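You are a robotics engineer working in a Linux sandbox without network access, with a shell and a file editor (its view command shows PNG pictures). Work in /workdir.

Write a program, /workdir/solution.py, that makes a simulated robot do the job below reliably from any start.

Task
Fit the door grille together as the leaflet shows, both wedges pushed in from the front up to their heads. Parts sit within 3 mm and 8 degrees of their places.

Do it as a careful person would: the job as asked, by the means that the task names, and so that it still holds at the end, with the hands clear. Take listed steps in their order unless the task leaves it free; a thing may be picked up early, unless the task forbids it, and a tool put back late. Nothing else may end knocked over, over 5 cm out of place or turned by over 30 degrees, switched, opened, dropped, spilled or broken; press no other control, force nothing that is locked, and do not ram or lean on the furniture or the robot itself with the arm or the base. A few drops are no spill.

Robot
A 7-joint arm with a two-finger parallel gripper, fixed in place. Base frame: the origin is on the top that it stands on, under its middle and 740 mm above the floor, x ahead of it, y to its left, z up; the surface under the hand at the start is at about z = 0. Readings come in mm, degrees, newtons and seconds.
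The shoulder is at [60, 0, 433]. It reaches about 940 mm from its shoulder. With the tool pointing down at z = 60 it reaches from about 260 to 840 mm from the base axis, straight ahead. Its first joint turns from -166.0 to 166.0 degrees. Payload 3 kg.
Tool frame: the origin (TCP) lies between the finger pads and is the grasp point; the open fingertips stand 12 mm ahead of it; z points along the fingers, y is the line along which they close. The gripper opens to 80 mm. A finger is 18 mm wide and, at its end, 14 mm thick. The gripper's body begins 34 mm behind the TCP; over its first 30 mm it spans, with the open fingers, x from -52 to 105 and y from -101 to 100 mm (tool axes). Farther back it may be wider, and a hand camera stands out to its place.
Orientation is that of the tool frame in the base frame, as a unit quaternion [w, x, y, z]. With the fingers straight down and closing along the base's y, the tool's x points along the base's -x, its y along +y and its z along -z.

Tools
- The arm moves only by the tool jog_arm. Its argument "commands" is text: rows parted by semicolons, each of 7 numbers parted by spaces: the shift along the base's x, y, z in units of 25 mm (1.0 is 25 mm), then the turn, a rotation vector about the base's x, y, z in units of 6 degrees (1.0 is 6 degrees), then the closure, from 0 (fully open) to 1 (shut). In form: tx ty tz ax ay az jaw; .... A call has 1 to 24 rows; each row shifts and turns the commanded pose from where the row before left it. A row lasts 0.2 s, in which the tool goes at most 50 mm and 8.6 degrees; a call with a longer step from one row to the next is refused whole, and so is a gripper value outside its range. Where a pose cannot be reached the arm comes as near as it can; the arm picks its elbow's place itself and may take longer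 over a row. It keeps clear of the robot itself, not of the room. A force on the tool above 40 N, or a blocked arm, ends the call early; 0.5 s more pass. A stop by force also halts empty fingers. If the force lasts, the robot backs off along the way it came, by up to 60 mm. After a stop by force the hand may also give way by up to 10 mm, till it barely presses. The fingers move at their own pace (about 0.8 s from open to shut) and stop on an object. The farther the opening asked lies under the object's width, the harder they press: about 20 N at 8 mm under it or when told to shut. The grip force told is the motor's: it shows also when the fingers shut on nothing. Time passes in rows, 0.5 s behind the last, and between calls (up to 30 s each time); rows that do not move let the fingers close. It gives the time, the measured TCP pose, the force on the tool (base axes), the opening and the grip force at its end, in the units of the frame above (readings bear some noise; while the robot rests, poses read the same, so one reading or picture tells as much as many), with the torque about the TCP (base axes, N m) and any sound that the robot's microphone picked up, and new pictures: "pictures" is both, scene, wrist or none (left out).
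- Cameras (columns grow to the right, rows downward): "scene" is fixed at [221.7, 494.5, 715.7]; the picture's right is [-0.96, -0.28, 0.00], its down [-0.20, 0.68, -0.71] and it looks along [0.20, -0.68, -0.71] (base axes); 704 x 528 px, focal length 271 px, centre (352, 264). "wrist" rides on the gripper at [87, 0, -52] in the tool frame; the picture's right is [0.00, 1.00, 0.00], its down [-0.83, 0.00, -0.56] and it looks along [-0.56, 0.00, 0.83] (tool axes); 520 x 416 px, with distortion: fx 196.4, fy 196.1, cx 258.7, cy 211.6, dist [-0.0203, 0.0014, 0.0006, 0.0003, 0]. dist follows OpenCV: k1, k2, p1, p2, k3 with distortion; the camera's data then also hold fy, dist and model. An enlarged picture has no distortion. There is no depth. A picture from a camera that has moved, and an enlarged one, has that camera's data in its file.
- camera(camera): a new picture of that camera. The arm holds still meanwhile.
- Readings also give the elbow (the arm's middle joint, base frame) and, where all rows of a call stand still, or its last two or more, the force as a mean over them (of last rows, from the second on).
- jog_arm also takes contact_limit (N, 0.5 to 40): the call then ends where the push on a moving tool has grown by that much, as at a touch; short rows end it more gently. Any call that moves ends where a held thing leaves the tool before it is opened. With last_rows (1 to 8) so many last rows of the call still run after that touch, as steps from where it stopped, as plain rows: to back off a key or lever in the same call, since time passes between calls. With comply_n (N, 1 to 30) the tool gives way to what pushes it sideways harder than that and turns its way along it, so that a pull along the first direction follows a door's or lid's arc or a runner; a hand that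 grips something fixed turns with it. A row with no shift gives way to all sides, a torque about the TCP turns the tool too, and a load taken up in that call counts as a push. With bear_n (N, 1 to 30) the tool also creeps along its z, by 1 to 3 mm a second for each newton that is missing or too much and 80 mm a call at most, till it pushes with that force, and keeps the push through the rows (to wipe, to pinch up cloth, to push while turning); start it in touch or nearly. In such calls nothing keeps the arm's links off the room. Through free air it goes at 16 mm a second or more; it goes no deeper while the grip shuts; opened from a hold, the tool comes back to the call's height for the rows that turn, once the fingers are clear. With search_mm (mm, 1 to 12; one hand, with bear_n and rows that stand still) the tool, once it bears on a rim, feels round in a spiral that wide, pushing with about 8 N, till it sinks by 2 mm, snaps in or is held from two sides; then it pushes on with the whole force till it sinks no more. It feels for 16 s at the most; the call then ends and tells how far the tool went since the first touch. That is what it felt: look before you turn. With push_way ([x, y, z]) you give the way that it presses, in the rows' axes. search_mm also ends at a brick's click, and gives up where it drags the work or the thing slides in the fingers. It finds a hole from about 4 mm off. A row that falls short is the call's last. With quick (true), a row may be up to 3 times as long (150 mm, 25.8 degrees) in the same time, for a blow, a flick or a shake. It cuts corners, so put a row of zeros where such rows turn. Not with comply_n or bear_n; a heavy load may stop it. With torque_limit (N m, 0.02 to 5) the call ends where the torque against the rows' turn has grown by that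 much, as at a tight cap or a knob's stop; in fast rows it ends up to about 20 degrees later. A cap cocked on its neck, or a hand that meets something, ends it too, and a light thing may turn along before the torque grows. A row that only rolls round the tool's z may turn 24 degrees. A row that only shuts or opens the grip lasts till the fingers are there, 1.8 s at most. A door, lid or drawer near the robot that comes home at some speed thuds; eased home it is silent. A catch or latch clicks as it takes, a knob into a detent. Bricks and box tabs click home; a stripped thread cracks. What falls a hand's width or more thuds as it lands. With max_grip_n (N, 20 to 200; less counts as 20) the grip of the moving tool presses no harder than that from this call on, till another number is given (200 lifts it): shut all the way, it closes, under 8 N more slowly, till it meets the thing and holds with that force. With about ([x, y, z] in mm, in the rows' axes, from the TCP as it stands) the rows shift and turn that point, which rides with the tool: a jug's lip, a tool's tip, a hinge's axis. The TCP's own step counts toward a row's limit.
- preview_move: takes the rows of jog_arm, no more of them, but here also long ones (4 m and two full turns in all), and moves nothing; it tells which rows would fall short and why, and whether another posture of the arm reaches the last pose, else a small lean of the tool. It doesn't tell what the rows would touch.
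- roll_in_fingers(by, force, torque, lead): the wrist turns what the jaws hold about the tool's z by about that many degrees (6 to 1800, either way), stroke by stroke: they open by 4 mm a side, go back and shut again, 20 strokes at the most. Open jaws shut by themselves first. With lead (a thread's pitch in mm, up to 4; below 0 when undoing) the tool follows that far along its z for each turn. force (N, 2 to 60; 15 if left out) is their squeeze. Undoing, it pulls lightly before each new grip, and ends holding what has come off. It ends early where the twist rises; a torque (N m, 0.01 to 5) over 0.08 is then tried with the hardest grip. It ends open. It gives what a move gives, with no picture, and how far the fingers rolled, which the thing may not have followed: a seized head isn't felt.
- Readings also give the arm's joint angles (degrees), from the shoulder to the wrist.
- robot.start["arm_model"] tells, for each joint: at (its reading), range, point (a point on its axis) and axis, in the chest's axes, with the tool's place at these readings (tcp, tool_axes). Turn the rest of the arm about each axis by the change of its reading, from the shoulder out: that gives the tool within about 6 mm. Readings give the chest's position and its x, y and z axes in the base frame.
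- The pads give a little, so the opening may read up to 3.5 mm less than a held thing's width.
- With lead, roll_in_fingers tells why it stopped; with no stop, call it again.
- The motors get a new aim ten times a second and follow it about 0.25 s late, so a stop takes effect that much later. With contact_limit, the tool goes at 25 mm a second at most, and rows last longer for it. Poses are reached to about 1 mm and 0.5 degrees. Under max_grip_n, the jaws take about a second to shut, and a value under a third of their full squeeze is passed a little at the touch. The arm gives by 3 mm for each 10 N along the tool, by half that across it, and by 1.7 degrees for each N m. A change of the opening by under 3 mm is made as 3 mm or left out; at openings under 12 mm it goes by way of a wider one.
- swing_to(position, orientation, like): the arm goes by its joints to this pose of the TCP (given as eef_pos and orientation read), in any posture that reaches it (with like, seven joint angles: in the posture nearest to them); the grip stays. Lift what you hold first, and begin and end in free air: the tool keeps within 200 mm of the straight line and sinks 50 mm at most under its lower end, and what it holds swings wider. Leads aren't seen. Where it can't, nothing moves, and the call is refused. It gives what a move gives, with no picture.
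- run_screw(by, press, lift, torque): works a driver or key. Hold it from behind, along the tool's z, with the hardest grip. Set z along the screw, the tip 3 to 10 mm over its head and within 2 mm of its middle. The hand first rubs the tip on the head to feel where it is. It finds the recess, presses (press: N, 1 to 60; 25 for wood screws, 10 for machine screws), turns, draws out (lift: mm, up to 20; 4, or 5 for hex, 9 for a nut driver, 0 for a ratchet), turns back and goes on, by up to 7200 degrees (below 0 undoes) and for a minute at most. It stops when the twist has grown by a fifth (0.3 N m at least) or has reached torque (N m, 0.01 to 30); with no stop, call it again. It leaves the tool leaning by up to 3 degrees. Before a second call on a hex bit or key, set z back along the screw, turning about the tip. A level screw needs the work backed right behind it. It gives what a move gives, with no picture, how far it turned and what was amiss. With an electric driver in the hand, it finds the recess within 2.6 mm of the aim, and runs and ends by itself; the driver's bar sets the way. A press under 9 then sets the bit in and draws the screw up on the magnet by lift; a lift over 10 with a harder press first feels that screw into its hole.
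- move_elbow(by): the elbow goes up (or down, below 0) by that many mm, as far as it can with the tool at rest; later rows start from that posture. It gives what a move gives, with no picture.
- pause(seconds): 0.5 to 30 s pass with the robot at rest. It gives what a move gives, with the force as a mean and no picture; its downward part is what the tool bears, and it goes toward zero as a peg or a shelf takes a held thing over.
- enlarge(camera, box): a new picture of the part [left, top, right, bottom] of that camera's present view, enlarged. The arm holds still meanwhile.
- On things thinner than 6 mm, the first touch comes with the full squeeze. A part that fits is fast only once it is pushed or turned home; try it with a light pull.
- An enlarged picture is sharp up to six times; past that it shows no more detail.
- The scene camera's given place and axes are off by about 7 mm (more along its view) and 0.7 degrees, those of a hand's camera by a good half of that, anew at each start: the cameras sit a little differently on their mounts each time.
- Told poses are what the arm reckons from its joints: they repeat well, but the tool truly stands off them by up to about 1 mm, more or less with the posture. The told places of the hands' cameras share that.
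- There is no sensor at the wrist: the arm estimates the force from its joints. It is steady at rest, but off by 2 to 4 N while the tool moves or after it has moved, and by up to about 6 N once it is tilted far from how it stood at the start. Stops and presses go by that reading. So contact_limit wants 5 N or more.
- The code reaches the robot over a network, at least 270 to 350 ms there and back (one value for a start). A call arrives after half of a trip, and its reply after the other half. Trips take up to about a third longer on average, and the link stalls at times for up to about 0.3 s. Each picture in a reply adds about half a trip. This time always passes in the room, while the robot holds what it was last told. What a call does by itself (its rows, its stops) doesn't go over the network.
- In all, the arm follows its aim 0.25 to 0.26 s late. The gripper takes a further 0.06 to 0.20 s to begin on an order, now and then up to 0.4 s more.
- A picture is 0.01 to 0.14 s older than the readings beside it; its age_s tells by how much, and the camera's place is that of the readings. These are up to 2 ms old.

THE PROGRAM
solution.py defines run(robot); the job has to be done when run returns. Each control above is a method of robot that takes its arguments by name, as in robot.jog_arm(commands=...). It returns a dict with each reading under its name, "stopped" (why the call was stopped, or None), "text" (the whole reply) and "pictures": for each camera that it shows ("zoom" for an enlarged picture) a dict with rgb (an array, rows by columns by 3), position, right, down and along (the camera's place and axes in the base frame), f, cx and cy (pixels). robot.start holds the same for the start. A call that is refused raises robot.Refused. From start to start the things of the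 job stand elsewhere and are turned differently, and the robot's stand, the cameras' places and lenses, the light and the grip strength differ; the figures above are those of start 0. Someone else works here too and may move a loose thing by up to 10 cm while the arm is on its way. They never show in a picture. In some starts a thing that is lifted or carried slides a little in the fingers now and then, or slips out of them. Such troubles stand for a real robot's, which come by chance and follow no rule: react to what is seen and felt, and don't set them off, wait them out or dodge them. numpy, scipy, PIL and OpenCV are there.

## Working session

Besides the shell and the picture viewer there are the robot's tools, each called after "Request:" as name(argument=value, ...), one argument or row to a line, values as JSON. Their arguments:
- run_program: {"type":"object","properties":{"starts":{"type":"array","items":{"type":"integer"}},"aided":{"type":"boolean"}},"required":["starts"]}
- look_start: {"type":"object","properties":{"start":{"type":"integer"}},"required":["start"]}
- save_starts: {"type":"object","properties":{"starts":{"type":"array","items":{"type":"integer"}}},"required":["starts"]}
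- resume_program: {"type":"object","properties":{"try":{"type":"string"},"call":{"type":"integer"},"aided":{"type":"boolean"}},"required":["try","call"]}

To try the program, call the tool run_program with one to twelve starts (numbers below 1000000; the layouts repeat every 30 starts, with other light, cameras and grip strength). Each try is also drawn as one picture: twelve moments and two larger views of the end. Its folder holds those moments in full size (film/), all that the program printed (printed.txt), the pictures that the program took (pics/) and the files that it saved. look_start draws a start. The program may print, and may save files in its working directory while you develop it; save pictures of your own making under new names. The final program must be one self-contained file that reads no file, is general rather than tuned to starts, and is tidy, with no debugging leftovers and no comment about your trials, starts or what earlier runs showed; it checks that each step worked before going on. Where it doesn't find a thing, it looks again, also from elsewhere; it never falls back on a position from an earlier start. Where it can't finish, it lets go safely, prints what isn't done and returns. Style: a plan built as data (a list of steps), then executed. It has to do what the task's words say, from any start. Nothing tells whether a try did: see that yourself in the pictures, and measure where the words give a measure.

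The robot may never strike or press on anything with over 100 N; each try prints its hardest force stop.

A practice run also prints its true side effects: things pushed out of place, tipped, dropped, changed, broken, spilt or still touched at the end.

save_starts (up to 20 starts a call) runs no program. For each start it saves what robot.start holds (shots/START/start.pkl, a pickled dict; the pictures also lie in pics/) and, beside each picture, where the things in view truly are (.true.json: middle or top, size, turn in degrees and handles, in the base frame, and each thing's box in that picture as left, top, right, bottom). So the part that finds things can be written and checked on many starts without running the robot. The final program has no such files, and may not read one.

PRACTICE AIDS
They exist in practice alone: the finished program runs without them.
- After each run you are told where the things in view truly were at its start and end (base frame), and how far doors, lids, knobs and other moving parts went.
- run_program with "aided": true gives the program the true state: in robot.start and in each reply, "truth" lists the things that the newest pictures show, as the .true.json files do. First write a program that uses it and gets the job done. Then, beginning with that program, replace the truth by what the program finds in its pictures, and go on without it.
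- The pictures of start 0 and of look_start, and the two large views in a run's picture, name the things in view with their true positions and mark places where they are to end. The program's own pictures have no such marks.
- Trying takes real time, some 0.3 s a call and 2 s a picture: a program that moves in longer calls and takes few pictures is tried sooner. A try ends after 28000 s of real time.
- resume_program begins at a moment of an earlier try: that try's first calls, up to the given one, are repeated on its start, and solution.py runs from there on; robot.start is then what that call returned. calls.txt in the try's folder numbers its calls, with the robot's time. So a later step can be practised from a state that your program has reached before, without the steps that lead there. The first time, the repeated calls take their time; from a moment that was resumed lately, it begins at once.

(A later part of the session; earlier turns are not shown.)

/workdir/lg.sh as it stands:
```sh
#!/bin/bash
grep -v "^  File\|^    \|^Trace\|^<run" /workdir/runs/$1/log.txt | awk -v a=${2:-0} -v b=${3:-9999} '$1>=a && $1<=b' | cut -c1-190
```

```bash
cd /workdir; ls; wc -l src/*.py; ./lg.sh 022_start10 197 | tail -60
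```

```text
__pycache__
a.pkl
a.txt
b.pkl
b.txt
build.sh
cal0.pkl
cal1.pkl
cal1.py
cal2.py
col.pkl
col.py
colstat.py
d1.py
d10.py
d11.py
d12.py
d13.py
d14.py
d15.py
d16.py
d17.py
d18.py
d19.py
d2.py
d20.py
d21.py
d3.py
d4.py
d5.py
d6.py
d7.py
d8.py
d9.py
dev.py
dims.py
exp1.py
exp2.py
exp3.py
exp4.py
exp5.py
gt.pkl
lg.sh
lib0.py
mk.sh
mont.py
ortho.py
ov.py
p1.py
pics
resume_.py
runs
shots
solution.py
src
start0
sv.py
tile.py
tr.py
  164 src/a_geom.py
   85 src/b_shapes.py
  236 src/c_vision.py
  143 src/d_kin.py
  103 src/e_arm.py
  152 src/f_find.py
  124 src/g_kinds.py
  272 src/h_bench.py
   70 src/i_choose.py
  200 src/j_job.py
 1549 total
197 0s STEP copper ring 4
197 0s TAKE copper ring [709 112 29] cost 9.2 tilt 6 
201 407s  confirm copper ring True 0.74 [-0.2 0.5 0 0.6 0 1.3]
205 415s  width 7.8
209 421s  sight 0.63 free [-1.5 1.6 0.4] hand [-0.2 -0.1 0 -0.1 0.1 0.1] base [-0.1 -0.3 0 0] off [0.3 -0.3 84 0.1 -0.2 0.1] F [0.6 -1.5 1.6]
212 427s  sight 0.00 free [-1.5 1.6 0.4] hand [-0.2 -0.1 0 -0.1 0.1 0.1] base [0.5 0 0 0] off [0.7 0.2 13 0 0.2 0.1] F [1.0 -0.3 0.2]
213 430s   stop: row 9: the force on the tool changed by as much a [0.8 -1.7 1.8]
214 430s  sight 0.00 free [-1.5 1.6 0.4] hand [-0.2 -0.1 0 -0.1 0.1 0.1] base [0.5 -0.1 0 0] off [0.2 -0.5 0.1 0.1 -0.2 -0.4] F [0.8 -1.7 1.8]
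216 434s STEP cap rail
216 434s TAKE cap rail [468 208 15] cost 0.0 tilt 0 
221 443s  confirm cap rail True 0.77 [0.2 -0.3 0.8 0 0 0]
225 452s  width 27.9
231 458s  sight 0.80 free [-0.3 0 0.2] hand [-0.1 -0.1 0 0 0.2 0] base [0 0 0 0] off [0.8 -0.4 54 -0.1 0.1 0] F [-0.4 -0.4 -2.0]
235 462s  sight 0.80 free [-0.3 0.1 0] hand [-0.2 -0.1 0 0 0.2 -0.1] base [0 0 0 0] off [-0.1 0.4 38 -0.1 0.2 -0.1] F [0.4 -1.7 -1.7]
236 469s   stop: row 21: the force on the tool changed by as much  [-0.3 -1.0 -2.1]
238 469s  sight 0.79 free [-0.1 -0.6 -0.4] hand [-0.5 0 0 0 0.4 -0.1] base [0.7 -0.5 0 0] off [-1.3 0.3 0.2 -0.1 0.3 -0.1] F [-0.3 -1.0 -2.1]
240 474s STEP left wedge
240 474s TAKE brass wedge [296 249 9.0] cost 0.9 tilt 0 
244 486s  confirm brass wedge True 0.79 [-0.9 1.3 -0.2 0.1 0 0.3]
248 494s  width 11.5
252 500s  sight 0.73 free [0.9 0.6 1.5] hand [1.3 0 0 0 -0.2 0] base [0 -0.2 0 0] off [0.7 -40 22 0.3 -0.1 -0.2] F [1.1 -2.1 0.5]
255 504s  sight 0.74 free [-0.3 0.6 0.7] hand [1.7 0 0 0 -0.2 0] base [0.1 -0.3 0 -0.1] off [-0.3 -36 1.5 0.1 0.4 0.4] F [-0.3 -0.1 1.2]
257 509s  sight 0.80 free [4.1 -3.2 5.7] hand [5.7 0 -3.1 0 5.6 0] base [0.1 1.1 0 -0.1] off [-0.1 2.4 -5.4 -6.0 -0.2 -0.1] F [0.3 0.8 1.6]
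259 513s  sight 0.68 free [-3.1 2.4 -5.5] hand [2.8 -0.1 -0.4 0 0.1 -0.1] base [0.1 1.7 0 -0.1] off [0.7 -38 5.2 5.4 -0.2 -0.4] F [0.5 -0.8 1.0]
261 519s  sight 0.68 free [0.4 -0.6 2.2] hand [2.8 -0.2 -0.4 0 0.2 -0.1] base [0.2 2.2 0 -0.3] off [-0.4 0.6 -1.0 -0.2 -0.3 0.3] F [-2.0 1.9 -1.4]
263 523s STEP right wedge
263 523s TAKE brass wedge [303 158 9.0] cost 3.9 tilt 15 
266 529s  confirm brass wedge True 0.82 [-0.4 -1.1 -0.1 0 0 0.1]
270 537s  width 11.5
274 545s  sight 0.65 free [0 -0.5 -1.1] hand [-0.4 0 0 0 -0.1 -0.1] base [0 -1.2 0 0.1] off [1.0 -41 22 0 0.1 -0.2] F [-1.1 0 1.1]
277 549s  sight 0.62 free [0.4 -0.4 -1.2] hand [-0.4 -0.1 0 0 -0.1 -0.1] base [-0.1 -1.4 0 0.2] off [-1.0 -36 2.0 0 -0.3 -0.3] F [-0.1 0.2 0.6]
279 555s  sight 0.68 free [-0.8 0.8 0.7] hand [-0.4 -0.1 0 0 -0.1 -0.1] base [0.2 -0.7 0 -0.1] off [0.3 -0.9 -0.8 -0.3 0.3 0.6] F [1.0 13 -0.1]
281 559s STEP left ball finial
281 559s TAKE ball finial [385 -91 21] cost 1.1 tilt 15 
285 569s  confirm ball finial True 0.69 [0.1 0.3 0.3 0 -0.2 0]
289 578s  width 18.5
293 584s  sight 0.64 free [-0.3 1.6 -0.9] hand [1.0 -0.1 0 0 0.1 0] base [-0.1 0.2 0 0] off [0.8 0.5 40 -0.2 -0.2 -0.3] F [0.8 -0.5 -1.1]
296 588s  sight 0.62 free [-1.3 1.6 -0.6] hand [1.0 0 0 0 0.2 0] base [-0.1 0.1 0 0] off [-0.5 -0.1 21 -0.1 0.2 0.1] F [-0.9 -1.8 1.5]
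298 592s  sight 0.60 free [-1.2 1.4 -0.5] hand [1.2 0 0 0 0.2 0] base [0.2 0.4 0 0.1] off [-0.4 0.1 -1.0 -0.1 0.2 0.1] F [-0.8 -0.9 3.2]
300 596s STEP right ball finial
300 596s TAKE ball finial [255 -3.0 21] cost 6.1 tilt 45 
304 602s  confirm ball finial True 0.72 [-0.4 -1.2 -0.1 0 0 0]
308 611s  width 18.7
313 618s  sight 0.62 free [-0.5 3.3 -0.5] hand [0.4 0 0 0 0.1 0] base [-0.4 -0.1 0 0] off [0.3 -0.5 40 -0.2 -0.3 -0.3] F [0.2 -0.1 -0.8]
316 621s  sight 0.61 free [-1.0 3.5 -0.8] hand [0.5 0 0 0 0.3 0] base [-0.5 -0.1 0 0] off [-0.3 0.5 21 -0.1 0.1 0.3] F [-0.5 -0.6 -1.0]
318 626s  sight 0.61 free [-1.1 3.6 -0.8] hand [0.8 0.1 0 -0.1 0.3 0] base [-1.1 -0.1 0 0] off [0.1 -0.4 -1.6 -0.2 0.1 0.2] F [0.6 0.4 -0.4]
320 630s STEP bud finial
320 630s TAKE bud finial [427 -32 21] cost 1.9 tilt 0 
324 639s  confirm bud finial True 0.44 [0.3 -1.4 0.6 0.2 0.1 0]
326 643s   stop: row 13: the arm was blocked (forearm on something [-2.0 -0.9 -0.8]
327 645s EXC Setback('the fingers met something')
```

```bash
cd /workdir; cat src/a_geom.py src/b_shapes.py src/c_vision.py
```

```text
import math
from dataclasses import dataclass, field, replace
from functools import cached_property
from itertools import islice, product

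import cv2
import numpy as np
from scipy.spatial import ConvexHull, cKDTree
from scipy.spatial.transform import Rotation

# ---------------------------------------------------------------------------
# Rigid poses: 4 x 4 matrices, millimetres and degrees
# ---------------------------------------------------------------------------

X, Y, Z = np.eye(3)


def shift(x=0.0, y=0.0, z=0.0):
    T = np.eye(4)
    T[:3, 3] = x, y, z
    return T


def turn(axis, degrees=1.0):
    T = np.eye(4)
    T[:3, :3] = Rotation.from_rotvec(np.asarray(axis, float) * degrees, degrees=True).as_matrix()
    return T


def inv(T):
    out = np.eye(4)
    out[:3, :3] = T[:3, :3].T
    out[:3, 3] = -T[:3, :3].T @ T[:3, 3]
    return out


def apply(T, points):
    return np.asarray(points, float) @ T[:3, :3].T + T[:3, 3]


def unit(v):
    return v / np.maximum(np.linalg.norm(v, axis=-1, keepdims=True), 1e-9)


def twist(T):
    """A pose as six numbers: its shift and its rotation vector."""
    return np.r_[T[:3, 3], Rotation.from_matrix(T[:3, :3]).as_rotvec(degrees=True)]


def untwist(six):
    return shift(*six[:3]) @ turn(six[3:])


def yaw_of(T):
    return math.degrees(math.atan2(T[1, 0], T[0, 0]))


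def way_between(a, b):
    """The shift and the rotation vector, in the base's axes, that take pose a to pose b."""
    return np.r_[(b - a)[:3, 3], Rotation.from_matrix(b[:3, :3] @ a[:3, :3].T).as_rotvec(degrees=True)]


def apart(a, b):
    """How many millimetres and degrees lie between two poses."""
    return np.linalg.norm(way_between(a, b).reshape(2, 3), axis=1)


def angle(a, b):
    return math.degrees(math.acos(np.clip(unit(a) @ unit(b), -1, 1)))


# ---------------------------------------------------------------------------
# Shapes: edges to match with pictures, convex pieces that hide and block
# ---------------------------------------------------------------------------

def rect(sx, sy, z, x=0.0, y=0.0):
    return [(x + i * sx / 2, y + j * sy / 2, z) for i, j in ((1, -1), (1, 1), (-1, 1), (-1, -1))]


def circle(d, z, x=0.0, y=0.0, n=24):
    a = np.arange(n) * 2 * np.pi / n
    return np.c_[x + d / 2 * np.cos(a), y + d / 2 * np.sin(a), np.full(n, z)]


class Shape:
    """A rigid body, put together from lofted pieces and from outlines on their faces."""

    def __init__(self):
        self.edges = np.zeros((0, 4, 3))    # start, end and the normals of the two faces
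        self.pieces = []                    # corner points and planes of each convex piece
        self.skin = np.zeros((0, 2, 3))     # point and normal
        self.paint = np.zeros(0, int)       # colour class of each skin point

    def _add_edges(self, *columns):
        edges = np.stack(np.broadcast_arrays(*columns), -2).reshape(-1, 4, 3)
        self.edges = np.concatenate([self.edges, edges])

    def loft(self, rings, paint, at=np.eye(4), edged=True):
        """Joins cross sections, each listed anticlockwise, from the bottom up."""
        rings = apply(at, np.array(rings, float))
        after = np.roll(rings, -1, 1)
        side = unit(np.cross(after[1:] - rings[:-1], rings[1:] - after[:-1]))
        caps = [sign * unit(np.cross(rings[i], after[i]).sum(0)) for i, sign in ((0, -1), (-1, 1))]
        caps = [np.broadcast_to(c, rings[:1].shape) for c in caps]
        faces = np.concatenate([caps[0], side, caps[1]])
        if edged:
            self._add_edges(rings[:-1], rings[1:], np.roll(side, 1, 1), side)
            self._add_edges(rings, after, faces[:-1], faces[1:])
        for low, high in zip(rings[:-1], rings[1:]):
            if abs((high - low).mean(0) @ caps[1][0, 0]) > 0.2:
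                corners = np.concatenate([low, high])
                self.pieces.append((corners, np.unique(ConvexHull(corners).equations.round(4), axis=0)))
        middles = rings.mean(1, keepdims=True) + 0 * rings
        lower = np.concatenate([middles[:1], rings])
        upper = np.concatenate([rings, middles[-1:]])
        self._add_skin(lower, upper, faces, paint)
        return self

    def _add_skin(self, lower, upper, normals, paint):
        quads = np.stack([lower, np.roll(lower, -1, 1), upper, np.roll(upper, -1, 1)], 2).reshape(-1, 4, 3)
        area = np.linalg.norm(np.cross(quads[:, 3] - quads[:, 0], quads[:, 2] - quads[:, 1]), axis=1) / 2
        which = np.searchsorted(np.cumsum(area), np.arange(4, area.sum(), 8))
        u, v = (0.1 + 0.8 * ((np.arange(len(which)) * k) % 1)[:, None] for k in (0.7549, 0.5698))
        q = quads[which]
        points = (q[:, 0] * (1 - u) + q[:, 1] * u) * (1 - v) + (q[:, 2] * (1 - u) + q[:, 3] * u) * v
        self.skin = np.concatenate([self.skin, np.stack([points, normals.reshape(-1, 3)[which]], 1)])
        self.paint = np.r_[self.paint, np.full(len(which), paint)]

    def box(self, sx, sy, z0, z1, paint, x=0.0, y=0.0, **how):
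        return self.loft([rect(sx, sy, z0, x, y), rect(sx, sy, z1, x, y)], paint, **how)

    def turned(self, profile, paint, **how):
        """A body of revolution from its (diameter, height) profile."""
        return self.loft([circle(d, z) for d, z in profile], paint, **how)

    def outline(self, points, normal, at=np.eye(4)):
        """The rim of a hole in a flat face."""
        points, normal = apply(at, points), at[:3, :3] @ normal
        self._add_edges(points, np.roll(points, -1, 0), normal, normal * (1 + 1e-3))
        return self

    @cached_property
    def corners(self):
        return np.concatenate([corners for corners, _ in self.pieces])

    @cached_property
    def bounds(self):
        return np.array([self.corners.min(0), self.corners.max(0)])

    @cached_property
    def middle(self):
        return self.bounds.mean(0)

    @cached_property
    def spheres(self):
        """Middle and radius of a ball around each piece."""
        return np.array([(*c.mean(0), np.linalg.norm(c - c.mean(0), axis=1).max()) for c, _ in self.pieces])

    @cached_property
    def cloud(self):
        """Points spread over the surface, with the outermost corners among them."""
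        spacing = 5 if np.ptp(self.bounds, axis=0).max() < 350 else 12
        points = np.concatenate([self.corners[ConvexHull(self.corners).vertices], self.corners, self.skin[:, 0]])
        return points[np.unique(np.round(points / spacing), axis=0, return_index=True)[1]]


# ---------------------------------------------------------------------------
# The kit. Each shape stands on its origin; the grille's front is the frame's -y
# ---------------------------------------------------------------------------

TABLE, WOOD, DARK, GREY, COPPER, BRASS, PAPER = range(7)
POST, PITCH = 102, 50                       # from the grille's middle to a post, and from picket to picket
BAR, LEDGE, SHOULDER, POST_TOP = 34, 114.2, 162.2, 195.5    # heights on the frame
RAIL = 8                                    # thickness of a rail


def frame_shape():
    shape = Shape().box(305.6, 71, 0.5, 10, WOOD).box(236, 27.7, 10, BAR, DARK)
    for side in (-1, 1):
        x = side * POST
        shape.box(11.6, 25.3, 10, 26.2, COPPER, x=side * 123.8)
        shape.loft([rect(sx, sy, z, x) for sx, sy, z in (
            (17.3, 17.3, BAR), (17.3, 17.3, LEDGE), (13.8, 13.8, LEDGE), (13.8, 13.8, SHOULDER),
            (13.9, 7.9, SHOULDER), (13.9, 7.9, 188), (5, 3, POST_TOP))], DARK)
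        for face in (-1, 1):
            slot = [(x + dx, face * 3.95, z) for dx, z in ((-3, 169), (3, 169), (3, 182.2), (-3, 182.2))]
            shape.outline(slot, face * Y)
    for k in (-1, 0, 1):
        shape.outline(circle(10.7, BAR, k * PITCH), Z)
    return shape


def rail_shape(width, post_hole, slots, paint):
    shape = Shape().box(236, width, 0, RAIL, paint)
    for z, normal in ((0, -Z), (RAIL, Z)):
        for k in (-1, 1):
            shape.outline(rect(15.5, post_hole, z, k * POST), normal)
        for k in (-1, 0, 1):
            shape.outline(circle(11.5, z, k * PITCH), normal)
        for k in slots:
            shape.outline(rect(11, 7, z, k * PITCH), normal)
    return shape


def picket_shape(paint):
    peg = [(8, 0), (10, 1.5), (10, 22)]
    return Shape().turned(peg, paint).turned([(10, 101.6), (10, 166), (2.6, 174)], paint)


def ring_shape():
    upright = shift(z=25.8) @ turn(X, 90)
    shape = Shape().turned([(35.3, -4.1), (37.3, -3.1), (37.3, 3.1), (35.3, 4.1)], COPPER, at=upright)
    hollow = np.linalg.norm(shape.skin[:, 0, ::2] - (0, 25.8), axis=1) < 15
    shape.skin, shape.paint = shape.skin[~hollow], shape.paint[~hollow]
    for face in (-1, 1):
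        shape.outline(circle(28.6, face * 4.1), face * Z, upright)
    return shape.box(18, 9.5, 7, 10, COPPER).loft([rect(8, 4, 0), rect(10, 6, 1.5), rect(10, 6, 7)], COPPER)


def wedge_shape():
    tongue = [rect(width, top - bottom, y, 0, -(top + bottom) / 2)
              for width, bottom, top, y in ((4.9, 0, 11.8, -5.3), (4.9, 0, 8, 20), (2, 1, 6, 25))]
    return Shape().box(12, 19.7, 0, 19, BRASS, y=-15.15).loft(tongue, BRASS, at=turn(X, -90))


def ball_shape():
    ball = [(21.6 * math.cos(a), 31.5 + 10.8 * math.sin(a)) for a in np.radians([*range(-60, 90, 15), 87])]
    return Shape().turned([(19, 0), (19, 18), (14.5, 18), *ball], BRASS)


FRAME = frame_shape()
RACK = Shape().box(149.5, 36, 0, 30, WOOD).box(190, 22, 0, 3, DARK)
TRAY = Shape().box(120, 90, 0, 14, WOOD).box(160, 22, 0, 3, DARK)
REST = Shape().box(158, 15.5, 0, 6, WOOD).box(12, 105, 0, 12, WOOD, x=-85).box(12, 105, 0, 12, WOOD, x=85)
LEAFLET = Shape().loft([rect(420, 3, 0, y=-95), rect(420, 3, 265, y=53.5)], PAPER)
TWISTED = (picket_shape(DARK).box(11.9, 11.9, 22, 28, DARK).box(11.9, 11.9, 94, 101.6, DARK)
           .turned([(14, 28), (14, 94)], DARK, edged=False))
BEADED = picket_shape(GREY).turned([(15.9, 22), (15.9, 25.5), (11.9, 31), (11.9, 52.5), (20.9, 58.4), (20.9, 63.6),
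                                    (11.9, 70.8), (11.9, 93.3), (15.9, 97.6), (15.9, 101.6)], GREY)
SLOTTED = rail_shape(24, 15.5, (-1.5, -0.5, 0.5, 1.5), GREY)
CAP = rail_shape(28, 9.3, (), DARK)
RING = ring_shape()
WEDGE = wedge_shape()
BALL = ball_shape()
BUD = Shape().turned([(19, 0), (19, 18), (15.3, 18), (10.5, 23.6), (15.7, 25.7), (19, 27), (17.8, 33), (10.2, 40.8),
                      (4, 44)], GREY)
STAND = (Shape().box(347, 347, 72, 100, DARK, x=-21.5, y=38.5).turned([(230, 0), (230, 72)], DARK)
         .turned([(190, 100), (190, 150), (130, 240), (130, 500)], PAPER, at=shift(45)))
BODY = Shape().turned([(190, 150), (190, 620)], PAPER, at=shift(45))     # the robot keeps its swings well off itself


# ---------------------------------------------------------------------------
# Pictures and the fitting of shapes to them
# ---------------------------------------------------------------------------

PIXEL_ORIGIN = 0.5
EDGE_CONTRAST = 0.06
HUES = np.array([0, 1, 2, 2, 3, 4, 2])      # paints of one hue differ in brightness alone
COLOURS = np.array([                        # mean and spread of each paint's colour, relative to the table's
    [(-0.05, 0.00, 0.005), (0.22, 0.022, 0.030)],
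    [(-0.29, 0.115, -0.045), (0.22, 0.040, 0.060)],
    [(-0.53, -0.035, 0.135), (0.20, 0.030, 0.040)],
    [(-0.28, -0.030, 0.100), (0.28, 0.030, 0.038)],
    [(-0.38, 0.29, 0.00), (0.25, 0.080, 0.100)],
    [(-0.15, 0.14, -0.27), (0.35, 0.050, 0.105)],
    [(0.12, -0.04, 0.10), (0.17, 0.030, 0.035)]], np.float32)


@dataclass(eq=False)
class Thing:
    """A shape at a pose. slack is how far the pose may be off, along and about the axes of pivot."""
    name: str
    shape: Shape
    pose: np.ndarray
    slack: tuple = (0, 0, 0, 0, 0, 0)
    pivot: np.ndarray = field(default_factory=lambda: np.eye(4))

    @property
    def middle(self):
        return apply(self.pose, self.shape.middle)

    @property
    def corners(self):
        return apply(self.pose, self.shape.corners)

    @property
    def cloud(self):
        return apply(self.pose, self.shape.cloud)


@dataclass(eq=False)
class Mount:
    """How a camera truly sits, in the axes of its told place, and in what colour it shows the table."""
    slack: tuple
    pose: np.ndarray = field(default_factory=lambda: np.eye(4))
    table_colour: np.ndarray = None
    pivot = np.eye(4)


class View:
    """A picture, freed from distortion, with its camera. hand lists what of the robot is in view."""

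    def __init__(self, picture, mount, hand=()):
        rgb = np.ascontiguousarray(picture["rgb"])
        self.f = np.array([picture["f"], picture.get("fy", picture["f"])], float)
        self.c = np.array([picture["cx"], picture["cy"]], float) - PIXEL_ORIGIN
        if picture.get("dist") is not None:
            K = np.array([[self.f[0], 0, self.c[0]], [0, self.f[1], self.c[1]], [0, 0, 1]])
            rgb = cv2.undistort(rgb, K, np.array(picture["dist"], float))
        self.rgb, self.mount, self.hand = rgb, mount, list(hand)
        self.size = np.array(rgb.shape[1::-1])
        self.told = shift(*picture["position"])
        self.told[:3, :3] = Rotation.from_matrix(
            np.array([picture["right"], picture["down"], picture["along"]], float).T).as_matrix()
        self.tone = np.log(cv2.GaussianBlur(rgb.astype(np.float32), (0, 0), 0.8) + 25)

    @property
    def pose(self):
        return self.told @ self.mount.pose

    @cached_property
    def colours(self):
        """Brightness, redness and blueness of each pixel."""
        red, green, blue = np.log(cv2.GaussianBlur(self.rgb.astype(np.float32), (0, 0), 0.8) + 10).transpose(2, 0, 1)
        return np.dstack([(red + green + blue) / 3, red - green, blue - green])

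    @cached_property
    def paints(self):
        """For each paint a picture that tells, from 0 to 1, how well each pixel suits it."""
        colours = self.colours - self.mount.table_colour
        table = (np.abs(colours) < (0.4, 0.025, 0.035)).all(2)
        if table.mean() > 0.1:
            colours[..., 0] -= np.median(colours[table, 0])
        colours = colours.clip((-0.7, -1, -0.32), (1, 0.3, 1)).astype(np.float32)
        likeness = np.array([np.exp(-0.5 * (((colours - mean) / spread) ** 2).sum(2)) for mean, spread in COLOURS])
        rivals = np.tensordot(HUES[:, None] != HUES, likeness, 1)
        return (likeness / (likeness + rivals + 0.03)).astype(np.float32)

    def index(self, points):
        """Row and column of the pixel that shows each point; those out of sight get the picture's border."""
        camera = np.c_[np.diag([*self.f, 0])[:, :2], [*self.c + 0.5, 1]] @ inv(self.pose)[:3]
        u, v, depth = np.tensordot(camera[:, :3].astype(np.float32), points.astype(np.float32), (1, -1)) + (
            camera[:, 3].astype(np.float32).reshape(3, *[1] * (points.ndim - 1)))
        depth = depth.clip(1e-3)
        return (v / depth).clip(0, self.size[1] - 1).astype(int), (u / depth).clip(0, self.size[0] - 1).astype(int)

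    def unexplained(self, things):
        """A mask of the pixels that show none of these things, without the picture's border."""
        mask = np.pad(np.ones(self.size[::-1] - 4, np.uint8), 2)
        for thing in [*things, *self.hand]:
            for corners, _ in thing.shape.pieces:
                pixels, depth = self.project(apply(thing.pose, corners))
                if depth.min() > 5:
                    cv2.fillConvexPoly(mask, cv2.convexHull(pixels.round().astype(np.int32)), 0)
        return mask.astype(np.float32)

    def project(self, points):
        local = apply(inv(self.pose), points)
        depth = np.maximum(local[..., 2:], 1e-3)
        return local[..., :2] / depth * self.f + self.c, depth[..., 0]

    def shows(self, pixels, margin=3):
        return ((pixels >= margin) & (pixels <= self.size - 1 - margin)).all(-1)

    def box_around(self, points):
        """The part of the picture to enlarge for these points, or None where they fill most of it."""
        pixels = self.project(points)[0].clip(0, self.size)
        share = max(((np.ptp(pixels, axis=0) + 16) / self.size).max(), 1 / 6)
        if share > 0.8:
            return None
        corner = ((pixels.min(0) + pixels.max(0) - share * self.size) / 2).clip(0, (1 - share) * self.size)
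        return [round(v) for v in (*corner, *(corner + share * self.size))]

    def on_plane(self, pixels, z):
        rays = np.concatenate([(pixels - self.c) / self.f, np.ones_like(pixels[..., :1])], -1) @ self.pose[:3, :3].T
        return self.pose[:3, 3] + rays * ((z - self.pose[2, 3]) / np.minimum(rays[..., 2:], -1e-3))

    def hidden(self, points, things):
        """Which points have a piece of one of these things between them and the camera."""
        out = np.zeros(len(points), bool)
        for thing in [*things, *self.hand]:
            back = inv(thing.pose)
            eye, ends = apply(back, self.pose[:3, 3]), apply(back, points)
            to_pieces, radii = thing.shape.spheres[:, :3] - eye, thing.shape.spheres[:, 3]
            grazed = (to_pieces ** 2).sum(1) - (unit(ends - eye) @ to_pieces.T) ** 2 < radii ** 2
            for k in np.flatnonzero(grazed.any(0)):
                near, planes = np.flatnonzero(grazed[:, k] & ~out), thing.shape.pieces[k][1]
                start = planes[:, :3] @ eye + planes[:, 3] + 0.3
                slope = (ends[near] - eye) @ planes[:, :3].T
                cut = -start / np.where(np.abs(slope) < 1e-9, 1e-9, slope)
                enter = np.where(slope < 0, cut, 0).max(1, initial=0)
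                out[near] = enter < np.where(slope >= 0, cut, 1).min(1, initial=1)
        return out

    def contour(self, thing, others=(), spacing=5.0):
        """Evenly spread points on the edges of a thing that should show, with their directions.

        Both are in the thing's own frame; the third result tells which lie on its outline."""
        a, b, n1, n2 = thing.shape.edges.transpose(1, 0, 2)
        to_eye = apply(inv(thing.pose), self.pose[:3, 3]) - a
        s1, s2 = (n1 * to_eye).sum(1), (n2 * to_eye).sum(1)
        rim = (s1 > 0) != (s2 > 0)
        bend = (n1 * n2).sum(1)
        live = np.flatnonzero(rim | ((s1 > 0) & ((bend < 0.87) | (bend > 1.0005))))
        sight = unit(to_eye[live])
        length = np.linalg.norm(np.cross(b[live] - a[live], sight), axis=1)
        length *= self.f[0] / np.linalg.norm(to_eye[live] - (b[live] - a[live]) / 2, axis=1)
        ends = np.cumsum(length)
        along = np.arange(spacing / 2, length.sum(), spacing)
        k = np.minimum(np.searchsorted(ends, along), len(live) - 1)
        part, k = 1 - (ends[k] - along) / length[k], live[k]
        points = a[k] + (b[k] - a[k]) * part[:, None]
        world = apply(thing.pose, points)
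        keep = np.flatnonzero(self.shows(self.project(world)[0]))
        keep = keep[~self.hidden(world[keep], [thing, *others])]
        return points[keep], unit(b[k] - a[k])[keep], rim[k][keep]

    def across(self, points, directions):
        """Pixels of points on edges, and the picture's unit vectors across those edges."""
        pixels = self.project(points)[0]
        along = unit(self.project(points + 0.1 * directions)[0] - pixels)
        return pixels, along[:, ::-1] * (1, -1)

    def nearest_edges(self, pixels, normals, reach):
        """Looks along each normal for the best edge: its offset in pixels and its strength (0 to 1)."""
        n = int(np.clip(np.ceil(np.max(reach)), 2, 40))
        steps = np.arange(-n - 2, n + 3)
        line = pixels[:, None] + normals[:, None] * steps[:, None]
        beside = (normals[:, ::-1] * (1.5, -1.5))[:, None]
        profile = sum(cv2.remap(self.tone, (line + k * beside).astype(np.float32), None, cv2.INTER_LINEAR,
                                borderMode=cv2.BORDER_REPLICATE) for k in (-1, 0, 1)) / 3
        slope = np.linalg.norm(profile[:, 2:] - profile[:, :-2], axis=2)
        left, mid, right = slope[:, :-2], slope[:, 1:-1], slope[:, 2:]
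        offset = steps[2:-2] + 0.5 * (right - left) / np.maximum(2 * mid - left - right, 1e-6)
        strength = ((mid > left) & (mid >= right)) * mid ** 2 / (mid ** 2 + EDGE_CONTRAST ** 2)
        best = np.argmax(strength * np.exp(-2 * (offset / np.reshape(reach, (-1, 1))) ** 2), 1)
        rows = np.arange(len(best))
        return offset[rows, best].clip(-n, n), strength[rows, best]


def match(view, thing, others, reach_mm, spacing=5.0):
    """Pairs a thing's edges with a picture's: points, gradients, offsets (pixels) and weights."""
    points, directions, _ = view.contour(thing, others, spacing)
    if not len(points):
        return None
    points = apply(thing.pose, points)
    pixels, normals = view.across(points, directions @ thing.pose[:3, :3].T)
    local = apply(inv(view.pose), points)
    scale = view.f[0] / local[:, 2]
    reach = np.maximum(reach_mm * scale, 1.5)
    offset, strength = view.nearest_edges(pixels, normals, reach)
    gradient = np.c_[normals, -(normals * local[:, :2]).sum(1) / local[:, 2]] * scale[:, None]
    weight = strength * np.maximum(1 - (offset / reach) ** 2, 0) ** 2
    return points, gradient @ view.pose[:3, :3].T, offset, weight


def jacobian(pose, points, gradient):
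    """How the offsets change as a frame shifts along and turns about its own axes."""
    R = pose[:3, :3]
    return np.c_[gradient @ R, np.cross(points - pose[:3, 3], gradient) @ R * math.pi / 180]


def fit(things, views, others=(), mounts=(), reaches=(3, 2, 1.5, 1, 0.7, 0.5, 0.5), spacing=5.0):
    """Moves things, and the mounts given, within their slack until their edges lie on the pictures'."""
    free = [*things, *mounts]
    column = {id(item): 6 * i for i, item in enumerate(free)}
    origins = [item.pose @ item.pivot for item in free]
    stiffness = 1 / np.maximum(np.concatenate([item.slack for item in free]), 1e-4) ** 2
    for reach in reaches:
        H = np.diag(stiffness)
        g = -stiffness * np.concatenate([twist(inv(o) @ item.pose @ item.pivot) for o, item in zip(origins, free)])
        for view in views:
            for thing in things:
                found = match(view, thing, [t for t in (*things, *others) if t is not thing], reach, spacing)
                if found is None:
                    continue
                points, gradient, offset, weight = found
                J = np.zeros((len(points), len(g)))
                J[:, column[id(thing)]:][:, :6] = jacobian(thing.pose @ thing.pivot, points, gradient)
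                if view.mount in mounts:
                    J[:, column[id(view.mount)]:][:, :6] = -jacobian(view.pose, points, gradient)
                H += J.T @ (J * weight[:, None])
                g += J.T @ (offset * weight)
        for item, step in zip(free, np.linalg.solve(H, g).reshape(-1, 6)):
            item.pose = item.pose @ item.pivot @ untwist(step) @ inv(item.pivot)
```

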